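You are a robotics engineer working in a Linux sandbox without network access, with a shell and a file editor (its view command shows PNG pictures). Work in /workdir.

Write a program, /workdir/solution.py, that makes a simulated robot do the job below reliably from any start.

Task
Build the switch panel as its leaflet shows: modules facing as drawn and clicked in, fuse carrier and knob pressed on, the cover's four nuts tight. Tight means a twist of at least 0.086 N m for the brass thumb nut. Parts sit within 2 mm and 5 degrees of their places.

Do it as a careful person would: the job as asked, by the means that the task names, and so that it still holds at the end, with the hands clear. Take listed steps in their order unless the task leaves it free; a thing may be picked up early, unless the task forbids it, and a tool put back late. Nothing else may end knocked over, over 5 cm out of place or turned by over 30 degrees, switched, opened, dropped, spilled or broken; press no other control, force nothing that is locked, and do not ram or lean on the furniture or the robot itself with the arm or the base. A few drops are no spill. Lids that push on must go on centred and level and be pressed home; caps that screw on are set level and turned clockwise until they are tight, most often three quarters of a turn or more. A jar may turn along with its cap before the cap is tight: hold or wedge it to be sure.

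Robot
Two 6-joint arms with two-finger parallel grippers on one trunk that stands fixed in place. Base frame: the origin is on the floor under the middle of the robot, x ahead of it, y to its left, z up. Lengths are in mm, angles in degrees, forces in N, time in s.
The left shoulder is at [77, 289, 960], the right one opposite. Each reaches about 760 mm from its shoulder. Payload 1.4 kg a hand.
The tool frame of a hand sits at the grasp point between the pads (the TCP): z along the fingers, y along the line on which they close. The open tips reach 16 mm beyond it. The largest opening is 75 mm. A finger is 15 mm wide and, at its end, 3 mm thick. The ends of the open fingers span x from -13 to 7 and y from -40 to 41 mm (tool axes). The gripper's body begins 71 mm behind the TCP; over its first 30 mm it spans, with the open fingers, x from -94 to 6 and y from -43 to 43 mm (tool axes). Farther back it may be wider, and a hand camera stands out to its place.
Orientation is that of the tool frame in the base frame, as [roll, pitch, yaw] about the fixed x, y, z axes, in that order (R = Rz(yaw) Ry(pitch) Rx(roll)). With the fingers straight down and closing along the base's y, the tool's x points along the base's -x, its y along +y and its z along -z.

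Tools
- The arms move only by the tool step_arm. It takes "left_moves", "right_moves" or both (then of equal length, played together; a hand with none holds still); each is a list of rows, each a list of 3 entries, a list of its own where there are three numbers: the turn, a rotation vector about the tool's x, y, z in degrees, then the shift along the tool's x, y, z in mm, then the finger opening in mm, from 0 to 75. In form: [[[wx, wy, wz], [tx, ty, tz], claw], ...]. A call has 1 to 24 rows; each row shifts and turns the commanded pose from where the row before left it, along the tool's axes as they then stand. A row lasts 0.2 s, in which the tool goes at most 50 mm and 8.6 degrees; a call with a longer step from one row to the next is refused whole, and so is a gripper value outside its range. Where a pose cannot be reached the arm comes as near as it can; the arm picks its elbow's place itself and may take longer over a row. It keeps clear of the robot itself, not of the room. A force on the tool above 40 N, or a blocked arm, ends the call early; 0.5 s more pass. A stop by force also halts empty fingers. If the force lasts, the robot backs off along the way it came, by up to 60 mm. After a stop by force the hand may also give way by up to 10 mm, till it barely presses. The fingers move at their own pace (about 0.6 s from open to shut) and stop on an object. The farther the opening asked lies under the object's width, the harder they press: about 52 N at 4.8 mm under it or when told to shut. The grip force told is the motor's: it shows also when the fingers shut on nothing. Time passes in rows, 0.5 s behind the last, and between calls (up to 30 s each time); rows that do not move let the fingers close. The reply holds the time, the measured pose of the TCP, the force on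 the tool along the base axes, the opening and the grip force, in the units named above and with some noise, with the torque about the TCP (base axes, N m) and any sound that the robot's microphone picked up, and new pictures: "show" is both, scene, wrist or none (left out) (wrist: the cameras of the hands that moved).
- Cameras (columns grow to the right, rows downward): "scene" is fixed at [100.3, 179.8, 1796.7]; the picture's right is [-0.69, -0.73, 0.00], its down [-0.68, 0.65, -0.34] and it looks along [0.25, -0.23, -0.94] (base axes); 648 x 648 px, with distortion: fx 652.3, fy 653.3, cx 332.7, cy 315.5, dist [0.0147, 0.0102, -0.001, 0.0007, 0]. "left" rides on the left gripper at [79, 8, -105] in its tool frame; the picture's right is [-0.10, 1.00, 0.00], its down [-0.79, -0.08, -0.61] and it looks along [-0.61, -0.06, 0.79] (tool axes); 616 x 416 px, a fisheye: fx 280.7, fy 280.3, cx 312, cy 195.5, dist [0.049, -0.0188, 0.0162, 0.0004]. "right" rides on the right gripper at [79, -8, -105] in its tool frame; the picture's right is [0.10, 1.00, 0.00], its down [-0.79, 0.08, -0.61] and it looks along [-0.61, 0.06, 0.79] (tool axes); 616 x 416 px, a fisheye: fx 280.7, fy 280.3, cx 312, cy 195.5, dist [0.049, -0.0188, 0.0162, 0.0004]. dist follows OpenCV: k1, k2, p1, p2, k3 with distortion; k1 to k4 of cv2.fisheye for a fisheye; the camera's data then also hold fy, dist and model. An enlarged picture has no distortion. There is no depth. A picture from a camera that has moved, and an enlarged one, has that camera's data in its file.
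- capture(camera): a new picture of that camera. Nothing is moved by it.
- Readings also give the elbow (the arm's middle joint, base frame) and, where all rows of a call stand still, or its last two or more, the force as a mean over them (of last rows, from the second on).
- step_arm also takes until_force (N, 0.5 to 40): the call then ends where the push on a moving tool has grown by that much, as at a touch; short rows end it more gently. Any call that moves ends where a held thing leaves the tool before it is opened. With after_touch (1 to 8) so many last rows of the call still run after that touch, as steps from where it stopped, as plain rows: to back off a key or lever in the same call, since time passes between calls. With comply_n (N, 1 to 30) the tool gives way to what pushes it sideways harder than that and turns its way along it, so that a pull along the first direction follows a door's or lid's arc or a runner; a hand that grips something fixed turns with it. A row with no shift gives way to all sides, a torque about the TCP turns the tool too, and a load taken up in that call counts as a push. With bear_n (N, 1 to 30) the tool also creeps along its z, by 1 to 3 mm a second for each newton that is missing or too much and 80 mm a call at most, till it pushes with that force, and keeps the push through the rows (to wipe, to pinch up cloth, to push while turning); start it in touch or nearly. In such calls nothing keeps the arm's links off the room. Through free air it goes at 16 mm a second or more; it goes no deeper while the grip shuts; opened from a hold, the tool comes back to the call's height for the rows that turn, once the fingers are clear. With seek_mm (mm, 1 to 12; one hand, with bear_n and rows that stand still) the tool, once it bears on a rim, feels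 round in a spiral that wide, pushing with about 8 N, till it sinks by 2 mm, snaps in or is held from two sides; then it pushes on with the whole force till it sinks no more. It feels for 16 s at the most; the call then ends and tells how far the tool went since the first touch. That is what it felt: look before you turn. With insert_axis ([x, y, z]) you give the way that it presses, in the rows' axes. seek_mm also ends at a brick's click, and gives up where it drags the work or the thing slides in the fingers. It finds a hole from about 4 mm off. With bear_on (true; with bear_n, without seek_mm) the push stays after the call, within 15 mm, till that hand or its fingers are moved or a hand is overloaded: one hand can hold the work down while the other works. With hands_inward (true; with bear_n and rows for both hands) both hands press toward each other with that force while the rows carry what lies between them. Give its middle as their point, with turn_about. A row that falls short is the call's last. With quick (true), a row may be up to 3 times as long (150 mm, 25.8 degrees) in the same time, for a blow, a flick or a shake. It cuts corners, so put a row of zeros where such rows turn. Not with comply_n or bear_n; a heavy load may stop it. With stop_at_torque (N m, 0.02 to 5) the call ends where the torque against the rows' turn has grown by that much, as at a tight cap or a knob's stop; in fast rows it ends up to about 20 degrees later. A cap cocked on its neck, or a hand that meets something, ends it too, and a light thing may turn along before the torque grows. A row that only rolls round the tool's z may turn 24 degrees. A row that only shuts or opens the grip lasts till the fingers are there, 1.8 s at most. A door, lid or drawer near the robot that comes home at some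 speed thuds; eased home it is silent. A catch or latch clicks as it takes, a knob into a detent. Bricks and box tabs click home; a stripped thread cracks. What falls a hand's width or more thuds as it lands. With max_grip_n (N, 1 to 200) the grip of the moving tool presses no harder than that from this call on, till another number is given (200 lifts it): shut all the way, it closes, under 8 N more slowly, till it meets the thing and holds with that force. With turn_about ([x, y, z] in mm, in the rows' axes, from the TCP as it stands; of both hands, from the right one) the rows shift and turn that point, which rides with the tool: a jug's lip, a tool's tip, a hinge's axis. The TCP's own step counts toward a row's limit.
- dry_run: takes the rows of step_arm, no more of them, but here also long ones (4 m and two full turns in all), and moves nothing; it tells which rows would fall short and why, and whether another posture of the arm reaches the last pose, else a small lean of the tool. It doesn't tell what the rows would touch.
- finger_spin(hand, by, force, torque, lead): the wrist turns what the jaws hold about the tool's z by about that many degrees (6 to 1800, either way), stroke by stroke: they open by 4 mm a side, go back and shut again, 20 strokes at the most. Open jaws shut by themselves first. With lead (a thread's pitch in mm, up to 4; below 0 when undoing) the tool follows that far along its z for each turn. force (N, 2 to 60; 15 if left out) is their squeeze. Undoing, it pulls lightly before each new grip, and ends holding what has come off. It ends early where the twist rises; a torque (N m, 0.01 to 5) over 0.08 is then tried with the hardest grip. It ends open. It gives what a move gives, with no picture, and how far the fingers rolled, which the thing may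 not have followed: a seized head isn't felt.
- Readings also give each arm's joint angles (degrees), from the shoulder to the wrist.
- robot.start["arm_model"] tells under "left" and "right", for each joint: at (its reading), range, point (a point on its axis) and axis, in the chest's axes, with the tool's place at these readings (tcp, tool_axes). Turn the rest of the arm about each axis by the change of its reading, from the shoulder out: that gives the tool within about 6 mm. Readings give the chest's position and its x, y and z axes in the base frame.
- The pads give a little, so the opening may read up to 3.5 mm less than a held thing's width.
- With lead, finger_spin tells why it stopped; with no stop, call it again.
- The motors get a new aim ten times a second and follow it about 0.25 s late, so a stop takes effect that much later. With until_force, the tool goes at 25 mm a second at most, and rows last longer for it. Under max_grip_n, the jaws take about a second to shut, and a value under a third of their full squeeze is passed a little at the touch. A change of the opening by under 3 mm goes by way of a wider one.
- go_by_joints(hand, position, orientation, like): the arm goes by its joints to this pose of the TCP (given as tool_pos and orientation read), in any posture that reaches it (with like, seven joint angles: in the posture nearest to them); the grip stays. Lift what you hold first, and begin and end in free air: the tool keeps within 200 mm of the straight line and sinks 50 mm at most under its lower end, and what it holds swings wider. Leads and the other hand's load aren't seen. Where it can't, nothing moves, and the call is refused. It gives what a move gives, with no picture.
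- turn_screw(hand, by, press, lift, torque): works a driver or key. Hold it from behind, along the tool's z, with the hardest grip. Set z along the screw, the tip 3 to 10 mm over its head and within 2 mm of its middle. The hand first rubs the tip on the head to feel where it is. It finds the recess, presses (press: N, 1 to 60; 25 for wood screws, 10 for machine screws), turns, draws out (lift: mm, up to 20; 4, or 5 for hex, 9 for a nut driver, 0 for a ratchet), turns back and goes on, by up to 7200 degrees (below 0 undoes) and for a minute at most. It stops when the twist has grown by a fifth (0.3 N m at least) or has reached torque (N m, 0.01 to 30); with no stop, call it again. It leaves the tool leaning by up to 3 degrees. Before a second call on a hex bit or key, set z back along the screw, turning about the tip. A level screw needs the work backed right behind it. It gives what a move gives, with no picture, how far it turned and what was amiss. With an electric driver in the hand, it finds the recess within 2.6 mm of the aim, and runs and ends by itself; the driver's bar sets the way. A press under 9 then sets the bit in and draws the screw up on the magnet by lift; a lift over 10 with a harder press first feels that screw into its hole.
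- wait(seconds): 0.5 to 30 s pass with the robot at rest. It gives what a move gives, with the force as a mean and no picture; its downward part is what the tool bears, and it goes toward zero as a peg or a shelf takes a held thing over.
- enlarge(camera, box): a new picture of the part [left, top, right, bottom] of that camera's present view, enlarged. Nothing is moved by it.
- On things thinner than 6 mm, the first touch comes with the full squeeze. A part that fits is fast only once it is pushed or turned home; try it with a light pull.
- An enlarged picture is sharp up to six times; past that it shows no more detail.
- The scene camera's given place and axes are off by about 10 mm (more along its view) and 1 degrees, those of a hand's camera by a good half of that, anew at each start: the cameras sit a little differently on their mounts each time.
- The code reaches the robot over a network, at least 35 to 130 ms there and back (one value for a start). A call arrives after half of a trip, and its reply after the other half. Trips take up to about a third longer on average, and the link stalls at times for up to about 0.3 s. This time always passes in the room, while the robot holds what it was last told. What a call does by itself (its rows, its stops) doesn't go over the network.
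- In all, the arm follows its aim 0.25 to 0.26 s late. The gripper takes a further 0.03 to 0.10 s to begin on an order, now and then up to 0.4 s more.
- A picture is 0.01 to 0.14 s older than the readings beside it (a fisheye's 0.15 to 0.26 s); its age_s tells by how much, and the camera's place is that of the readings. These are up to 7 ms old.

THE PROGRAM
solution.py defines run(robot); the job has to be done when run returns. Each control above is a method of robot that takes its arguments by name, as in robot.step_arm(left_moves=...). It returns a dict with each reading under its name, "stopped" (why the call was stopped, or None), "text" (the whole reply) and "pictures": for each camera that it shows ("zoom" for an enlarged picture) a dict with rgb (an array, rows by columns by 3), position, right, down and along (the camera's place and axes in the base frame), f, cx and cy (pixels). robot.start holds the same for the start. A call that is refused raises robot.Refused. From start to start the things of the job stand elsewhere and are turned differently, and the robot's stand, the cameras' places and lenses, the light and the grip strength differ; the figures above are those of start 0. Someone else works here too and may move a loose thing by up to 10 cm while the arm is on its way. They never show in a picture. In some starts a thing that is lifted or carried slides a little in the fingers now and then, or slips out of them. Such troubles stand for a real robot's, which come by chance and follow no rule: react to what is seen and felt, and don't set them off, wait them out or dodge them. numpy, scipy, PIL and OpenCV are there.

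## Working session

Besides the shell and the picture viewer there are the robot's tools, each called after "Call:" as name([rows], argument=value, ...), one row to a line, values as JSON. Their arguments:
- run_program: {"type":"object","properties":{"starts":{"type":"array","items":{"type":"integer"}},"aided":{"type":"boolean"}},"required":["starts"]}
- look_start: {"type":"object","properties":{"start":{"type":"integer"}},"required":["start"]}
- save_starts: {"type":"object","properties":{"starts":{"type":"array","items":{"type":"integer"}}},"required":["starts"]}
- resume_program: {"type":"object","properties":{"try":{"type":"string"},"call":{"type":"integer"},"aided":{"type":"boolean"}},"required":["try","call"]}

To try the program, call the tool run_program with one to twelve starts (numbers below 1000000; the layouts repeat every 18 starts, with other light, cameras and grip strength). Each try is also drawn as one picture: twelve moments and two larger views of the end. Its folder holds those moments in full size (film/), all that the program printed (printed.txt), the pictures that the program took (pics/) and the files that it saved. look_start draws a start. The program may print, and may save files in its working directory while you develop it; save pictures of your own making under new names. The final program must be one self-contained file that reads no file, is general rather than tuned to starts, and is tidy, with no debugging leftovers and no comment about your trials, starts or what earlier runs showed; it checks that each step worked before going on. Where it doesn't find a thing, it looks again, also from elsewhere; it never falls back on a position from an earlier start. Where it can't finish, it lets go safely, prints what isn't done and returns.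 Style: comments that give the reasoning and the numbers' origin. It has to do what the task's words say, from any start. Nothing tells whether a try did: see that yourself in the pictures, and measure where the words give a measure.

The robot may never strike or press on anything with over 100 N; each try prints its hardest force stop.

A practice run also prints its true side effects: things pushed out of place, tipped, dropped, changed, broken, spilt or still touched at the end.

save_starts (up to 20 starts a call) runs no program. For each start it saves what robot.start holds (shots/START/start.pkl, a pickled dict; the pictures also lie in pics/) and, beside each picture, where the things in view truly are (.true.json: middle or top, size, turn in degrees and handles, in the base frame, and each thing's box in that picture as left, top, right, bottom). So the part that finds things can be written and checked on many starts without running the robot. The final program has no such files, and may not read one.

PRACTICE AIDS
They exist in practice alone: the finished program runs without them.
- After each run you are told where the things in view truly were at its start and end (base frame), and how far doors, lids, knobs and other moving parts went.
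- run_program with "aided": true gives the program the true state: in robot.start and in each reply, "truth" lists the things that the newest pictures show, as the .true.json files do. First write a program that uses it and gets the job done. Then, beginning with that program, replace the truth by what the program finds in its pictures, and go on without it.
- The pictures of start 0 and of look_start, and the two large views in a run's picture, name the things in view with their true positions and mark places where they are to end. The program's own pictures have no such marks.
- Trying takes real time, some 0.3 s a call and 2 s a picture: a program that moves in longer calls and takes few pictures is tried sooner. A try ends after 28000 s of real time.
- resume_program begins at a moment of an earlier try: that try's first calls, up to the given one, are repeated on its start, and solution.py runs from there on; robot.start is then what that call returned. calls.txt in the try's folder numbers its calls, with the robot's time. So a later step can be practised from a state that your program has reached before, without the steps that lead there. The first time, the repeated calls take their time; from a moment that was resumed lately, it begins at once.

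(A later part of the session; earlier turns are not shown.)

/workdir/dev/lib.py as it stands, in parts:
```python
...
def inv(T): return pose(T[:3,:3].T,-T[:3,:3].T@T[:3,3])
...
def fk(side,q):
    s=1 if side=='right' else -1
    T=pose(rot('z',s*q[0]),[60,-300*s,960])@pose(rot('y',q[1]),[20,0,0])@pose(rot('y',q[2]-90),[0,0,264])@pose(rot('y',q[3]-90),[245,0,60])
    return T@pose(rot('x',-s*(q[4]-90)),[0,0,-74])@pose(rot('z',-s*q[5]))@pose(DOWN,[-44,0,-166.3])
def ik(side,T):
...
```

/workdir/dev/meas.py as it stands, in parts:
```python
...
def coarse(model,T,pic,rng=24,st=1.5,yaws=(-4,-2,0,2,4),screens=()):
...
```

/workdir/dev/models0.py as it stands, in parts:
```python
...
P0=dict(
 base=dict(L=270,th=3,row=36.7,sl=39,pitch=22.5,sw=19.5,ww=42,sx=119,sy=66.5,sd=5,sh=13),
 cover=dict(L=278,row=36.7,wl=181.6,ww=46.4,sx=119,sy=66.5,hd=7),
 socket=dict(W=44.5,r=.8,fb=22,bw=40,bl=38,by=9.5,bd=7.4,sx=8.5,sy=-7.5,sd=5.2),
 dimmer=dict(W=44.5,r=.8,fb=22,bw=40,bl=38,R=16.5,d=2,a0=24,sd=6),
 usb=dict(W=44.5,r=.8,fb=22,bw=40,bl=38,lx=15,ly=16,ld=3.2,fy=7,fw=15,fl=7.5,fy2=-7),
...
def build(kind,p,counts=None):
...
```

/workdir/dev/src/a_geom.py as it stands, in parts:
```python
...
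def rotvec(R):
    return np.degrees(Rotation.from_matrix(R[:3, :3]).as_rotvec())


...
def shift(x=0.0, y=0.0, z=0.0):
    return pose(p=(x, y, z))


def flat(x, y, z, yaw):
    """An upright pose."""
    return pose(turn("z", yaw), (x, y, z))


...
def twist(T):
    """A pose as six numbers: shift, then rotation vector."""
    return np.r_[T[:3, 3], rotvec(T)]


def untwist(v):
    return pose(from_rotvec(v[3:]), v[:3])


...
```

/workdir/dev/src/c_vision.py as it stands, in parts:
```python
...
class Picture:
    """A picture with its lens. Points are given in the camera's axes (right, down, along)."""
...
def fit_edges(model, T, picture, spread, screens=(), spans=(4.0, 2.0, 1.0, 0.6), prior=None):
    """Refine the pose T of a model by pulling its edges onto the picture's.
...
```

```bash
cd /workdir/dev; grep -E "before|after" ../runs/009_start13/printed.txt; cat > t.py <<'E'
from meas import *
import lib
L=pickle.load(open('../runs/009_start13/log.pkl','rb'))
W=flat(379,17,740,-89)@shift(7)
P0['base'].update(L=270,th=4,row=37,sl=38.8,sw=19.3,ww=41.8,sx=119,sy=66,sh=12)
m=build('base',P0['base']);out=[]
for i,l in enumerate(L):
    pic=Picture(list(l['r']['pictures'].values())[0]);T0=inv(pic.told)@W
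    T=coarse(m,T0,pic)
    f=fit_edges(m,T,pic,[20,20,20,5,5,5],spans=(8,6,4,3,2,1,1,.6))
    C=W@inv(f.T)
    print(i,l['tag'],round(f.share,2),f.count,C[:3,3]-pic.told[:3,3],rotvec(C@inv(pic.told)))
    out.append(dict(side=l['cam'],tag=l['tag'],T=l['T'],cmd=l['cmd'],q=l['q'],told=pic.told,fit=f.T,share=f.share,info=f.info))
pickle.dump(out,open('cal13.pkl','wb'))
E
python3 t.py
```

```text
before [-0.08  1.57 -0.11  1.07 -0.62 -0.81]
after [-0.17  1.03 -0.03  0.31 -0.09 -0.13]
before [ 0.16  1.22 -0.43 -0.22  0.81 -0.62]
after [ 0.09  1.   -0.03  0.01  0.29 -0.08]
before [-0.04  1.57 -0.85  0.05  0.67  0.87]
after [-0.05  0.28  0.17  0.1   0.18 -0.04]
before [-0.31 -1.25  0.52  0.92  0.36  0.69]
after [-0.05 -0.02  0.33  0.1   0.01 -0.04]
0 hyst0_1 0.54 547 [12.22 28.93  8.94] [-3.14  5.08  2.02]
1 hyst0_-1 0.51 533 [12.96 28.03  9.09] [-3.14  5.18  1.86]
2 hyst1_1 0.55 525 [13.38 28.11  7.53] [-3.15  5.38  1.78]
3 hyst1_-1 0.51 533 [12.97 27.84  8.84] [-3.21  5.11  1.84]
4 hyst2_1 0.53 549 [12.7  28.63  9.  ] [-3.14  5.13  1.88]
5 hyst2_-1 0.51 509 [12.92 27.69  9.24] [-3.28  5.13  1.85]
6 hyst3_1 0.52 532 [12.69 27.98 10.1 ] [-3.2   5.16  1.88]
7 hyst3_-1 0.5 510 [13.57 27.85  8.62] [-3.15  4.97  1.83]
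8 hyst4_1 0.48 512 [13.68 27.7   9.2 ] [-3.48  4.9   1.77]
9 hyst4_-1 0.51 521 [12.75 27.9   8.86] [-2.99  5.27  1.9 ]
10 hyst5_1 0.53 530 [12.64 28.82  8.67] [-3.11  5.07  1.76]
11 hyst5_-1 0.5 508 [13.3  27.63  9.22] [-3.26  5.11  2.37]
12 dither0 0.52 522 [13.04 28.41  8.17] [-3.17  5.25  1.95]
13 dither1 0.73 592 [ 13.32 -15.76   8.3 ] [-3.3   5.19  2.11]
14 dither2 0.52 532 [12.79 28.44  8.45] [-3.21  5.21  1.93]
15 dither3 0.54 536 [12.54 28.7   8.25] [-3.21  5.16  2.  ]
16 rand 0.79 601 [ 19.09 -11.36   6.71] [-1.9   4.13  1.74]
17 rand 0.21 678 [-4.79  0.91  4.  ] [-0.67  1.23  3.88]
18 rand 0.63 562 [18.58 33.1   0.63] [-3.98  3.51  0.61]
19 rand 0.91 649 [ 12.94 -16.35   4.24] [-2.87  4.94  3.03]
20 rand 0.36 675 [-26.52 -24.72 -19.37] [-0.55 -4.79  3.61]
21 rand 0.38 685 [  0.95 -10.82  -2.39] [-0.63  2.61  0.73]
22 rand 0.93 622 [ 13.92 -17.88   7.81] [-1.68  4.79  2.7 ]
23 rand 0.3 685 [-33.26 -10.67  -3.55] [-1.88 -2.24 -1.97]
24 rand 0.29 660 [-1.5  -9.16 20.52] [-1.57  3.16  1.85]
25 rand 0.92 582 [ 15.36 -16.53   0.71] [-1.82  4.13  2.47]
26 rand 0.28 685 [ -9.86 -21.83  -0.87] [ 0.65 -0.22  3.47]
27 rand 0.31 660 [ 11.56 -21.87  -5.8 ] [0.88 3.28 1.19]
28 rand 0.31 652 [ -5.05 -19.51  -8.15] [-1.23 -4.26  2.17]
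29 rand 0.22 669 [  4.86 -15.47   5.07] [-0.94 -0.4   3.84]
30 rand 0.88 602 [ 11.39 -14.13   9.13] [-1.05  5.22  2.78]
31 rand 0.64 653 [ 18.15 -13.47   2.18] [-3.09  4.13  0.47]
32 rand 0.67 483 [16.66 29.28 -1.19] [-4.83  3.92  1.58]
33 rand 0.22 677 [-18.47  -9.57  -1.47] [ 0.01 -0.22  1.09]
34 rand 0.78 651 [ 22.61 -13.29   2.78] [-1.36  3.88  2.38]
35 rand 0.25 665 [-17.11 -37.25 -12.62] [ 0.03 -2.92  4.43]
36 rand 0.3 666 [ 2.44 -5.23 14.61] [-4.64  3.17  0.61]
37 rand 0.76 630 [ 19.27 -12.59   7.52] [-2.55  4.53  2.28]
38 rand 0.79 574 [-14.77  -6.74  11.37] [ 0.54 -4.4   2.84]
39 rand 0.8 626 [ -4.61 -13.51   2.42] [ 1.21 -3.46  0.91]
40 rand 0.77 561 [-13.6  -15.65   2.6 ] [-0.04 -4.34  2.25]
41 rand 0.57 670 [ -3.5  -13.94  -5.03] [ 0.49 -4.48  0.12]
42 rand 0.56 608 [ -7.37 -12.8    6.83] [ 2.97 -2.77  2.68]
43 rand 0.82 488 [-12.12 -13.98   5.91] [-0.06 -4.15  2.35]
44 rand 0.77 676 [-18.01  -2.19  12.83] [ 1.68 -2.41  3.17]
45 rand 0.69 562 [ -3.55 -12.4    0.21] [ 0.87 -4.53  0.68]
46 rand 0.8 656 [ -3.37 -11.51   2.15] [ 0.31 -2.81  1.11]
47 rand 0.54 635 [-18.73 -12.55   9.61] [ 0.73 -4.79  3.07]
48 rand 0.86 662 [ -1.13 -11.98  -5.31] [ 1.18 -4.45  0.11]
49 rand 0.85 611 [ -2.76 -14.93   2.15] [-0.15 -2.69  0.85]
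50 rand 0.75 522 [ -3.14 -15.81   3.69] [ 1.86 -3.59  3.26]
51 rand 0.8 617 [ -0.44 -12.47   4.85] [ 0.11 -3.02  1.77]
52 rand 0.46 619 [-13.75 -11.55  12.66] [ 1.05 -3.2   2.36]
53 rand 0.48 593 [ 13.97 -11.53   6.96] [0.51 1.21 1.86]
54 rand 0.4 619 [  8.83 -11.7   -1.16] [-1.1  -1.03  0.59]
55 rand 0.75 578 [ -5.68 -16.68  -0.52] [ 0.24 -4.97  2.15]
56 rand 0.71 544 [ -4.23 -15.16   2.35] [ 0.73 -3.49  1.26]
57 rand 0.73 675 [-10.06  -6.32  11.91] [ 2.29 -3.73  2.27]
58 rand 0.79 565 [ -2.14 -11.47   2.01] [ 1.04 -3.15  1.09]
59 rand 0.45 587 [ -1.78 -16.37  -3.91] [-0.63 -0.25  2.59]
```

```bash
cd /workdir/dev; cat > t2.py <<'E'
from meas import *
import lib
L=pickle.load(open('../runs/009_start13/log.pkl','rb'));D=pickle.load(open('cal13.pkl','rb'))
W=flat(379,17,740,-89)@shift(7)
P0['base'].update(L=270,th=4,row=37,sl=38.8,sw=19.3,ww=41.8,sx=119,sy=66,sh=12)
m=build('base',P0['base'])
for d in D:
    d['qq']=lib.ik(d['side'],d['T']);d['X']=inv(d['T'])@d['told']
    d['lag']=lib.ik(d['side'],d['cmd'])-d['qq']
def grav(side,q):
    # lever arms of hand (CoM) about each joint
    f=lambda q:(lib.fk(side,q)@np.array([-44,0,-120,1]))[2]
    return np.array([(f(q+np.eye(6)[j]*.1)-f(q))/np.radians(.1) for j in range(6)])/-300
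def pred(x,d):
    q=d['qq']+x[:6]+x[12:18]*grav(d['side'],d['qq'])+x[18:24]*np.tanh(d['lag']/.4)
    return lib.fk(d['side'],q)@d['X']@untwist(x[6:12])
def solve(S,sg,sb):
    sig=np.r_[[3]*6,[4]*3,[.7]*3,[sg]*6,[sb]*6]
    def res(x):
        W1=W@flat(x[24],x[25],0,x[26])
        return np.r_[np.concatenate([twist(inv(pred(x,d)@shift(0,0,130))@W1@inv(d['fit'])@shift(0,0,130))/[.5,.5,.5,.15,.15,.15] for d in S]),x[:24]/sig,x[24:]/.5]
    r=least_squares(res,np.zeros(27),loss='soft_l1');e=r.fun[:6*len(S)].reshape(-1,6)*[.5,.5,.5,.15,.15,.15]
    print(' off',r.x[:6],'cam',r.x[6:12],'\n grav',r.x[12:18],'back',r.x[18:24],r.x[24:],'\n rms',e.std(0),'max',np.abs(e).max(0));return r.x
for side in['right','left']:
    S=[d for d in D if d['side']==side and d['share']>.72]
    x=solve(S,.01,.01)
    for d,l in zip(D,L):
        if d['side']==side:
            pic=Picture(list(l['r']['pictures'].values())[0])
            f=fit_edges(m,inv(pred(x,d))@W,pic,[20,20,20,5,5,5],spans=(6,4,3,2,1,1,.6));d['fit']=f.T;d['share']=f.share
    S=[d for d in D if d['side']==side];print([round(float(d['share']),2) for d in S])
    for sg,sb in((.01,.01),(1,.01),(1,.5)): solve(S,sg,sb)
    print(np.array([twist(d['X']) for d in S]).std(0),S[0]['X'])
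pickle.dump(D,open('cal13b.pkl','wb'))
E
python3 t2.py
```

```text
 off [-1.54  2.92  0.39  0.91 -1.16 -2.39] cam [ -2.93  10.67 -17.27   0.75   0.01   0.1 ] 
 grav [-0. -0.  0.  0. -0.  0.] back [-0.   -0.01  0.01 -0.01 -0.   -0.  ] [ 0.59 -5.   -1.65] 
 rms [2.23 1.51 2.02 0.72 0.33 0.27] max [5.66 4.05 4.37 1.16 0.64 0.65]
[0.72, 0.7, 0.72, 0.7, 0.7, 0.71, 0.72, 0.62, 0.54, 0.71, 0.71, 0.7, 0.7, 0.73, 0.7, 0.71, 0.45, 0.24, 0.47, 0.91, 0.68, 0.86, 0.93, 0.94, 0.77, 0.93, 0.37, 0.54, 0.82, 0.19, 0.88, 0.39, 0.58, 0.86, 0.46, 0.69, 0.29, 0.41]
 off [-1.45  2.13  1.12  1.76 -0.81 -2.8 ] cam [ -3.8   13.59 -11.91   0.94   0.28   0.29] 
 grav [ 0. -0.  0.  0. -0. -0.] back [ 0.   -0.09  0.   -0.02 -0.01 -0.18] [ 0.66 -5.62 -0.63] 
 rms [3.92 2.08 4.16 0.89 1.17 0.72] max [13.78  5.95 14.2   2.89  4.95  3.16]
 off [-1.93  4.17 -0.73  2.79 -0.88 -2.96] cam [-2.86 10.57 -8.05  0.92  0.24  0.25] 
 grav [-0.   -1.23  0.05  6.63 -0.21  0.  ] back [-0.   -0.07 -0.   -0.01 -0.01 -0.15] [ 0.49 -1.25 -0.91] 
 rms [4.04 2.06 4.07 0.86 1.15 0.73] max [13.61  6.   14.06  2.52  4.95  3.15]
 off [-1.71  3.   -1.03  2.84 -0.88 -3.06] cam [-3.09 10.   -8.39  0.79  0.2   0.25] 
 grav [ 0.   -0.47  0.74  4.36 -0.6  -0.  ] back [-0.07 -0.12 -0.04 -0.23 -0.22 -0.46] [ 0.61 -3.37 -0.7 ] 
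 rms [4.   2.21 4.09 0.8  1.1  0.73] max [13.47  6.3  13.85  2.43  4.8   3.38]
[0.24 0.23 0.23 0.08 0.06 0.07] [[   0.1    -0.79   -0.61   79.22]
 [   1.      0.08    0.06   -7.43]
 [   0.     -0.61    0.79 -104.99]
 [   0.      0.      0.      1.  ]]
 off [ 1.39 -0.82  2.53 -4.51  2.53  1.49] cam [-3.87 13.05 -4.7   0.34  0.25  0.39] 
 grav [-0.  0.  0.  0.  0. -0.] back [-0.   -0.    0.   -0.01 -0.01 -0.03] [ 0.54  2.35 -1.49] 
 rms [1.09 1.28 1.62 0.55 0.9  0.71] max [2.35 2.55 2.98 1.18 1.54 1.85]
[0.79, 0.8, 0.77, 0.56, 0.56, 0.82, 0.76, 0.69, 0.73, 0.58, 0.86, 0.37, 0.75, 0.81, 0.46, 0.81, 0.69, 0.75, 0.71, 0.73, 0.79, 0.71]
 off [ 1.47 -0.5   1.78 -4.08  2.8   1.74] cam [-2.99 11.55 -4.4   0.19  0.16  0.21] 
 grav [ 0. -0.  0.  0.  0. -0.] back [-0.01 -0.01  0.01 -0.05 -0.04 -0.41] [ 0.54  2.71 -1.33] 
 rms [1.55 1.31 1.86 0.58 0.7  0.49] max [4.52 3.19 5.57 1.22 1.54 1.29]
 off [ 1.4  -0.84  2.13 -3.29  2.94  1.76] cam [-3.33  8.34 -1.17  0.    0.01  0.1 ] 
 grav [-0.    0.16 -1.41  6.68  3.73 -0.  ] back [-0.01 -0.01  0.01 -0.01 -0.03 -0.5 ] [ 0.55  3.58 -1.28] 
 rms [1.56 1.37 1.83 0.47 0.62 0.46] max [4.92 3.5  5.78 1.18 1.48 0.99]
 off [ 1.21 -0.39  1.48 -3.21  2.85  1.71] cam [-3.61  8.89 -1.58 -0.05  0.09  0.15] 
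 grav [-0.    0.08 -1.05  1.99  1.39  0.  ] back [-0.19 -0.03  0.02 -0.42 -0.38 -0.96] [ 0.56  5.75 -1.12] 
 rms [1.17 1.38 1.88 0.32 0.44 0.41] max [3.54 3.32 6.52 0.79 1.27 1.17]
[0.19 0.26 0.15 0.08 0.07 0.11] [[  -0.1    -0.79   -0.61   79.22]
 [   0.99   -0.08   -0.06    7.56]
 [  -0.     -0.61    0.79 -105.02]
 [   0.      0.      0.      1.  ]]
```

```bash
cd /workdir; ls; ls dev dev/src runs; wc -l dev/*.py dev/src/*.py
```

```text
dev
pics
runs
shots
solution.py
start0
dev:
__pycache__
cal13.pkl
cal13b.pkl
dump.py
kin.py
lib.py
meas.py
models0.py
mont.py
sheet.py
src
t.py
t2.py
tab.py
v

dev/src:
a_geom.py
c_vision.py

runs:
002_start1
003_start15
004_start13
005_start16
006_start16
007_start16
008_start13
009_start13
    6 dev/dump.py
   28 dev/kin.py
  128 dev/lib.py
   45 dev/meas.py
  122 dev/models0.py
   10 dev/mont.py
   16 dev/sheet.py
   14 dev/t.py
   34 dev/t2.py
    7 dev/tab.py
   79 dev/src/a_geom.py
  159 dev/src/c_vision.py
  648 total
```

```bash
cd /workdir; cat dev/lib.py; cat dev/src/a_geom.py; cat dev/src/c_vision.py
```

```text
import numpy as np, pickle, time, os
from scipy.spatial.transform import Rotation as Rot
np.set_printoptions(precision=2,suppress=True,linewidth=160)
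def rot(axis,deg):
    a=np.array({'x':[1,0,0],'y':[0,1,0],'z':[0,0,1]}[axis] if isinstance(axis,str) else axis,float)
    return Rot.from_rotvec(a/np.linalg.norm(a)*np.radians(deg)).as_matrix()
def rv(R): return np.degrees(Rot.from_matrix(R).as_rotvec())
def from_rv(w): return Rot.from_rotvec(np.radians(w)).as_matrix()
def pose(R=np.eye(3),p=(0,0,0)):
    T=np.eye(4);T[:3,:3]=R;T[:3,3]=p;return T
def inv(T): return pose(T[:3,:3].T,-T[:3,:3].T@T[:3,3])
DOWN=np.diag([-1.,1,-1])
LO=np.array([-148,-88,2,-88,2,-118.]);HI=np.array([173,118,175,88,178,118.])
def fk(side,q):
    s=1 if side=='right' else -1
    T=pose(rot('z',s*q[0]),[60,-300*s,960])@pose(rot('y',q[1]),[20,0,0])@pose(rot('y',q[2]-90),[0,0,264])@pose(rot('y',q[3]-90),[245,0,60])
    return T@pose(rot('x',-s*(q[4]-90)),[0,0,-74])@pose(rot('z',-s*q[5]))@pose(DOWN,[-44,0,-166.3])
def ik(side,T):
    s=1 if side=='right' else -1
    R=T[:3,:3]@DOWN
    W=T[:3,3]+R@[44,0,166.3]-[60,-300*s,960]
    az=np.degrees(np.arctan2(W[1],W[0]))
    M=rot('z',-az)@R
    p,r,y=Rot.from_matrix(M).as_euler('YXZ',degrees=True)
    a=np.hypot(W[0],W[1])-20+74*np.sin(np.radians(p));b=W[2]+74*np.cos(np.radians(p))
    L1,L2=264,np.hypot(245,60);d=np.hypot(a,b)
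    c=(d*d-L1*L1-L2*L2)/(2*L1*L2)
    if abs(c)>1: return None
    e=np.degrees(np.arccos(c))
    q2=np.degrees(np.arctan2(a,b)-np.arctan2(L2*np.sin(np.radians(e)),L1+L2*np.cos(np.radians(e))))
    q4=e+np.degrees(np.arctan2(60,245))
    return np.array([s*az,q2,q4,p-q2-(q4-90)+90,90-s*r,-s*y])
def reach(side,T,m=3,elb=25):
    q=ik(side,T)
    return q is not None and (q>LO+m).all() and (q<HI-m).all() and q[2]>elb
def read(r,side):
    return pose(Rot.from_euler('xyz',r[side+'_orientation'],degrees=True).as_matrix(),r[side+'_tool_pos'])
def joints(r,side): return np.delete(np.array(r[side+'_joint angles'],float),2)
def down(p,yaw=0,lean=0):
    return pose(rot('z',yaw)@rot('y',-lean)@DOWN,p)
LOG=[]
class Arm:
    def __init__(s,robot,side):
        s.robot=robot;s.side=side;s.r=robot.start;s.cmd=read(s.r,side);s.claw=min(75,s.r[side+'_grip_width'])
    @property
    def T(s): return read(s.r,s.side)
    def rows(s,goal,claw,mm=40,deg=8,n=None):
        A=s.cmd;D=inv(A)@goal;w=rv(D[:3,:3])
        n=n or max(1,int(np.ceil(max(np.linalg.norm(D[:3,3])/mm,np.linalg.norm(w)/deg))))
        out=[];P=np.eye(4)
        for k in range(1,n+1):
            Q=pose(from_rv(w*k/n),D[:3,3]*k/n);d=inv(P)@Q;P=Q
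            out.append([rv(d[:3,:3]).tolist(),d[:3,3].tolist(),float(claw)])
        return out
    def go(s,goal,claw=None,mm=40,deg=8,n=None,still=0,tag='',**kw):
        if claw is not None: s.claw=claw
        rows=s.rows(goal,s.claw,mm,deg,n)+[[[0,0,0],[0,0,0],float(s.claw)]]*still
        for k in range(0,len(rows),24):
            s.r=s.robot.step_arm(**{s.side+'_moves':rows[k:k+24]},**kw)
            if s.r['stopped']: break
        s.cmd=goal.copy()
        s.show(tag)
        return s.r
    def show(s,tag=''):
        T=s.T;r=s.r
        print(f"{tag} t={r['time']} {s.side} p={T[:3,3]} err={T[:3,3]-s.cmd[:3,3]} rot={rv(T[:3,:3]@s.cmd[:3,:3].T)} q={joints(r,s.side)} F={r[s.side+'_wrist_force']} w={r[s.side+'_grip_width']} g={r[s.side+'_grasp_force']} {r['stopped']}")
def snap(robot,cam,box=None,tag=''):
    r=robot.capture(camera=cam) if box is None else robot.enlarge(camera=cam,box=[int(b) for b in box])
    LOG.append(dict(tag=tag,cam=cam,box=box,r=r));return r
def save(name='log.pkl'): pickle.dump(LOG,open(name,'wb'))
def jgo(a,goal,claw=None,still=1,tag='',show='none'):
    """joint-space path"""
    if claw is not None: a.claw=claw
    q0=ik(a.side,a.cmd);q1=ik(a.side,goal)
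    if not reach(a.side,goal,2,22): print('UNREACH',tag,q1); return False
    n=1
    while True:
        Ts=[fk(a.side,q0+(q1-q0)*k/n) for k in range(n+1)]
        ds=[inv(Ts[k])@Ts[k+1] for k in range(n)]
        if all(np.linalg.norm(d[:3,3])<40 and np.linalg.norm(rv(d[:3,:3]))<8 for d in ds): break
        n+=1
    rows=[[rv(d[:3,:3]).tolist(),d[:3,3].tolist(),float(a.claw)] for d in ds]+[[[0,0,0],[0,0,0],float(a.claw)]]*still
    for k in range(0,len(rows),24):
        a.r=a.robot.step_arm(**{a.side+'_moves':rows[k:k+24]})
        if a.r['stopped']: raise RuntimeError(a.r['stopped'])
    a.cmd=goal.copy();a.show(tag);return True
def asnap(a,box=None,tag=''):
    r=snap(a.robot,a.side,box,tag);LOG[-1].update(T=a.T,cmd=a.cmd.copy(),w=a.r[a.side+'_grip_width'],q=joints(a.r,a.side));return r
def pic_of(r): return list(r['pictures'].values())[0]
def proj(p,X):
    R=np.array([p['right'],p['down'],p['along']]);c=(np.atleast_2d(X)-p['position'])@R.T
    if p.get('model')=='fisheye':
        r=np.hypot(c[:,0],c[:,1])+1e-9;th=np.arctan2(r,c[:,2]);k=p['dist']
        td=th*(1+k[0]*th**2+k[1]*th**4+k[2]*th**6+k[3]*th**8)
        return np.c_[p['f']*td*c[:,0]/r+p['cx'],p['fy']*td*c[:,1]/r+p['cy']]
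    return np.c_[p['f']*c[:,0]/c[:,2]+p['cx'],p['f']*c[:,1]/c[:,2]+p['cy']]
import cv2
def proj(p,X):
    R=np.array([p['right'],p['down'],p['along']]);c=(np.atleast_2d(X)-p['position'])@R.T
    if p.get('model')=='fisheye':
        r=np.hypot(c[:,0],c[:,1])+1e-9;th=np.arctan2(r,c[:,2]);k=p['dist']
        td=th*(1+k[0]*th**2+k[1]*th**4+k[2]*th**6+k[3]*th**8)
        return np.c_[p['f']*td*c[:,0]/r+p['cx'],p['fy']*td*c[:,1]/r+p['cy']]
    x,y=c[:,0]/c[:,2],c[:,1]/c[:,2]
    if p.get('model')=='radial':
        k=p['dist'];r2=x*x+y*y;s=1+k[0]*r2+k[1]*r2*r2
        x,y=x*s+2*k[2]*x*y+k[3]*(r2+2*x*x),y*s+k[2]*(r2+2*y*y)+2*k[3]*x*y
    u=np.c_[p['f']*x+p['cx'],p.get('fy',p['f'])*y+p['cy']];u[c[:,2]<=0]=-1e4
    return u
def rectify(p,x0,x1,y0,y1,z,s=1.0):
    xs=np.arange(x1,x0,-s);ys=np.arange(y1,y0,-s)
    X,Y=np.meshgrid(xs,ys,indexing='ij')
    u=proj(p,np.c_[X.ravel(),Y.ravel(),np.full(X.size,z)]).astype(np.float32).reshape(*X.shape,2)
    return cv2.remap(p['rgb'],u[...,0],u[...,1],cv2.INTER_LINEAR)
def campic(a):
    p=dict(a.robot.start['pictures'][a.side]);T0=read(a.robot.start,a.side)
    C=a.T@inv(T0)@pose(np.array([p['right'],p['down'],p['along']]).T,p['position'])
    p.update(right=C[:3,0],down=C[:3,1],along=C[:3,2],position=C[:3,3]);return p
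def zoom(a,X,size,tag):
    u=proj(campic(a),X)[0];h=size/2
    u=np.clip(u,[h,h],[616-h,416-h])
    asnap(a,[u[0]-h,u[1]-h,u[0]+h,u[1]+h],tag)
def qrows(a,qs,**kw):
    Ts=[a.cmd]+[fk(a.side,q) for q in qs]
    ds=[inv(Ts[k])@Ts[k+1] for k in range(len(qs))]
    rows=[[rv(d[:3,:3]).tolist(),d[:3,3].tolist(),float(a.claw)] for d in ds]
    a.r=a.robot.step_arm(**{a.side+'_moves':rows},**kw);a.cmd=Ts[-1]
    if a.r['stopped']: raise RuntimeError(a.r['stopped'])
import itertools

import cv2
import numpy as np
from scipy.optimize import least_squares
from scipy.spatial import ConvexHull
from scipy.spatial.transform import Rotation

# ----------------------------------------------------------------------------------------------
# Poses (4 x 4 matrices; mm and degrees throughout)
# ----------------------------------------------------------------------------------------------

DOWN = np.diag([-1.0, 1.0, -1.0])  # the tool's axes with the fingers down, closing along y


def turn(axis, degrees):
    """Rotation about the axis 'x', 'y' or 'z'."""
    c, s = np.cos(np.radians(degrees)), np.sin(np.radians(degrees))
    return np.array({"x": [[1, 0, 0], [0, c, -s], [0, s, c]],
                     "y": [[c, 0, s], [0, 1, 0], [-s, 0, c]],
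                     "z": [[c, -s, 0], [s, c, 0], [0, 0, 1]]}[axis])


def rotvec(R):
    return np.degrees(Rotation.from_matrix(R[:3, :3]).as_rotvec())


def from_rotvec(w):
    return cv2.Rodrigues(np.radians(np.asarray(w, float)))[0]


def pose(R=None, p=(0, 0, 0)):
    T = np.eye(4)
    if R is not None:
        T[:3, :3] = R
    T[:3, 3] = p
    return T


def shift(x=0.0, y=0.0, z=0.0):
    return pose(p=(x, y, z))


def flat(x, y, z, yaw):
    """An upright pose."""
    return pose(turn("z", yaw), (x, y, z))


def inv(T):
    return pose(T[:3, :3].T, -T[:3, :3].T @ T[:3, 3])


def apply(T, points):
    return np.asarray(points, float) @ T[:3, :3].T + T[:3, 3]


def twist(T):
    """A pose as six numbers: shift, then rotation vector."""
    return np.r_[T[:3, 3], rotvec(T)]


def untwist(v):
    return pose(from_rotvec(v[3:]), v[:3])


def yaw_of(T):
    return np.degrees(np.arctan2(T[1, 0] - T[0, 1], T[0, 0] + T[1, 1]))


def tilt_of(T):
    return np.degrees(np.arccos(np.clip(T[2, 2], -1, 1)))


def wrap(angle, period=360.0):
    return (angle + period / 2) % period - period / 2


def unit(v):
    return v / (np.linalg.norm(v, axis=-1, keepdims=True) + 1e-12)
# ----------------------------------------------------------------------------------------------
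# Pictures, and fitting a model's edges to them
# ----------------------------------------------------------------------------------------------

class Picture:
    """A picture with its lens. Points are given in the camera's axes (right, down, along)."""

    def __init__(self, data):
        self.rgb = np.asarray(data["rgb"])[..., :3]
        self.f = np.array([data["f"], data.get("fy", data["f"])], float)
        self.c = np.array([data["cx"], data["cy"]], float)
        self.dist = data["dist"] if data.get("model") == "fisheye" else None
        self.told = pose(Rotation.from_matrix(np.array([data["right"], data["down"], data["along"]]).T).as_matrix(),
                         data["position"])
        self.smooth = cv2.GaussianBlur(self.rgb.astype(np.float32), (0, 0), 0.8)

    def project(self, X):
        X = np.asarray(X, float)
        if self.dist is None:
            return X[..., :2] / np.maximum(X[..., 2:], 1e-3) * self.f + self.c
        r = np.hypot(X[..., 0], X[..., 1])[..., None] + 1e-9
        a = np.arctan2(r, X[..., 2:])
        k, a2 = self.dist, a * a
        return X[..., :2] / r * a * (1 + a2 * (k[0] + a2 * (k[1] + a2 * (k[2] + a2 * k[3])))) * self.f + self.c

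    def inside(self, uv, margin=3):
        h, w = self.rgb.shape[:2]
        ok = (uv[..., 0] > margin) & (uv[..., 0] < w - 1 - margin) & (uv[..., 1] > margin) & (uv[..., 1] < h - 1 - margin)
        if self.dist is not None:  # the fisheye's corners are black
            ok &= np.linalg.norm(uv - self.c, axis=-1) < 1.08 * self.f[0]
        return ok

    def sample(self, uv):
        """Colours at a 2-D array of pixel positions."""
        uv = uv.astype(np.float32)
        return cv2.remap(self.smooth, uv[..., 0], uv[..., 1], cv2.INTER_LINEAR, borderMode=cv2.BORDER_REPLICATE)


def hidden(points, eye, planes, margin=0.0):
    """Which points lie behind a convex solid (rows n, d with n.x + d < 0 inside) seen from eye."""
    a = planes[:, :3] @ eye + planes[:, 3] - margin
    b = (points - eye) @ planes[:, :3].T
    t = -a / np.where(np.abs(b) < 1e-9, 1e-9, b)
    enter = np.where(b < 0, t, 0).max(axis=1)
    leave = np.where(b >= 0, t, 1).min(axis=1)
    return enter < np.minimum(leave, 1)


def moved_planes(T, planes):
    n = planes[:, :3] @ T[:3, :3].T
    return np.c_[n, planes[:, 3] - n @ T[:3, 3]]


def visible_edges(model, T, picture, screens=()):
    """The model's edge samples in view at pose T (in the camera's axes).

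    Gives points, tangents and outward directions in the model's axes, the colour step that is
    expected across each, and their numbers. Screens are (planes, margin) in the camera's axes.
    """
    e = model.edges()
    eye = inv(T)[:3, 3]
    view = unit(eye - e["point"])
    a, b = (e["n1"] * view).sum(1), (e["n2"] * view).sum(1)
    rim = (np.maximum(a, b) > 0.05) & (np.minimum(a, b) <= 0.0)
    crease = (np.minimum(a, b) > 0.12) & e["crease"]
    out = unit(np.cross(e["tangent"], view))
    out *= np.sign((out * e["out"]).sum(1))[:, None]
    # A rounded edge shows its outline one radius off the axis of the rounding.
    point = e["point"] + out * e["round"][:, None]
    keep = np.flatnonzero(rim | crease)
    X = apply(T, point[keep])
    keep = keep[(X[:, 2] > 20) & picture.inside(picture.project(X))]
    for k, planes in enumerate(model.solids):
        keep = keep[(e["solid"][keep] == k) | ~hidden(point[keep], eye, planes, -0.2)]
    for planes, margin in screens:
        keep = keep[~hidden(apply(T, point[keep]), np.zeros(3), planes, margin)]
    step = np.where(rim[:, None], e["rim_step"], e["crease_step"])
    return point[keep], e["tangent"][keep], out[keep], step[keep], keep


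def edge_normals(picture, T, point, tangent, out):
    """Pixel positions, outward unit normals in the picture, and pixels per mm."""
    X = apply(T, point)
    uv = picture.project(X)
    along = unit(picture.project(X + 0.1 * tangent @ T[:3, :3].T) - uv)
    normal = np.c_[-along[:, 1], along[:, 0]]
    across = ((picture.project(X + 0.1 * out @ T[:3, :3].T) - uv) * normal).sum(1) / 0.1
    return uv, normal * np.sign(across)[:, None], np.abs(across)


def edge_responses(picture, uv, normal, step, span):
    """How much the picture looks like the expected edge at each pixel offset along the normal."""
    offsets = np.arange(-span - 1, span + 2)
    along = np.c_[normal[:, 1], -normal[:, 0]]
    line = uv[:, None] + offsets[None, :, None] * normal[:, None]
    profile = sum(picture.sample(line + k * along[:, None]) for k in (-1.5, 0, 1.5)) / 3
    # Relative to the local brightness, so that light and shade count alike.
    slope = (profile[:, :-2] - profile[:, 2:]) / (profile[:, 1:-1].mean(2, keepdims=True) + 25)
    signed = (slope * step[:, None]).sum(2)
    return np.where(step.any(1)[:, None], np.maximum(signed, 0), np.linalg.norm(slope, axis=2))


def edge_peaks(response, count=3, least=0.045):
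    """Sub-pixel offsets and strengths of each row's strongest peaks."""
    a, b, c = response[:, :-2], response[:, 1:-1], response[:, 2:]
    height = np.where((b >= a) & (b > c) & (b > least), b, 0)
    best = np.argsort(-height, axis=1)[:, :count]
    a, b, c, height = (np.take_along_axis(m, best, 1) for m in (a, b, c, height))
    offset = best + 1 - response.shape[1] // 2 + np.clip(0.5 * (a - c) / np.minimum(a - 2 * b + c, -1e-6), -0.5, 0.5)
    return offset, np.where(height > 0.3 * height[:, :1], height, 0)


def pixel_jacobian(picture, T, point, normal):
    """Change of each point's offset along its normal with a twist of the model about its origin."""
    X = apply(T, point)
    uv = picture.project(X)
    g = np.stack([((picture.project(X + 0.05 * T[:3, k]) - uv) * normal).sum(1) / 0.05 for k in range(3)], 1)
    return np.c_[g, np.radians(np.cross(point, g))]


class Fit:
    """Result of a fit: pose T in the camera's axes, share of edges found, information matrix."""

    def __init__(self, T, share=0.0, count=0, info=None):
        self.T, self.share, self.count = T, share, count
        self.info = np.zeros((6, 6)) if info is None else info


def fit_edges(model, T, picture, spread, screens=(), spans=(4.0, 2.0, 1.0, 0.6), prior=None):
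    """Refine the pose T of a model by pulling its edges onto the picture's.

    spread: how far (6 numbers or a covariance, in the model's axes) it may lie from the prior pose.
    spans: how far (mm) to either side the edges are sought in each round.
    """
    spread = np.asarray(spread, float)
    pull = np.linalg.inv(spread) if spread.ndim == 2 else np.diag(spread ** -2.0)
    prior = T if prior is None else prior
    result = Fit(T)
    for span_mm in spans:
        point, tangent, out, step, _ = visible_edges(model, T, picture, screens)
        if len(point) < 12:
            return Fit(T)
        uv, normal, scale = edge_normals(picture, T, point, tangent, out)
        span = int(max(3, span_mm * np.median(scale)))
        offset, strength = edge_peaks(edge_responses(picture, uv, normal, step, span + 1))
        # Neighbouring samples share their errors, so the picture counts as 40 samples at the most.
        worth = min(1.0, 40.0 / len(point))
        for width in np.geomspace(max(span / 2, 1.0), max(span / 6, 0.6), 4):
            miss = offset - ((picture.project(apply(T, point)) - uv) * normal).sum(1)[:, None]
            liking = np.sqrt(np.minimum(strength, 0.5) / 0.5) / (1 + (miss / width) ** 2) ** 2
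            pick = liking.argmax(1)[:, None]
            miss, weight = np.take_along_axis(miss, pick, 1)[:, 0], np.take_along_axis(liking, pick, 1)[:, 0]
            J = pixel_jacobian(picture, T, point, normal)
            w = weight * worth / max(0.5, width / 2) ** 2
            info = J.T @ (J * w[:, None])
            T = T @ untwist(np.linalg.solve(info + pull, J.T @ (w * miss) + pull @ twist(inv(T) @ prior)))
        found = (weight > 0) & (np.abs(miss) < np.maximum(1.3, 0.3 * scale))
        result = Fit(T, found.mean(), len(point), info)
    return result
```

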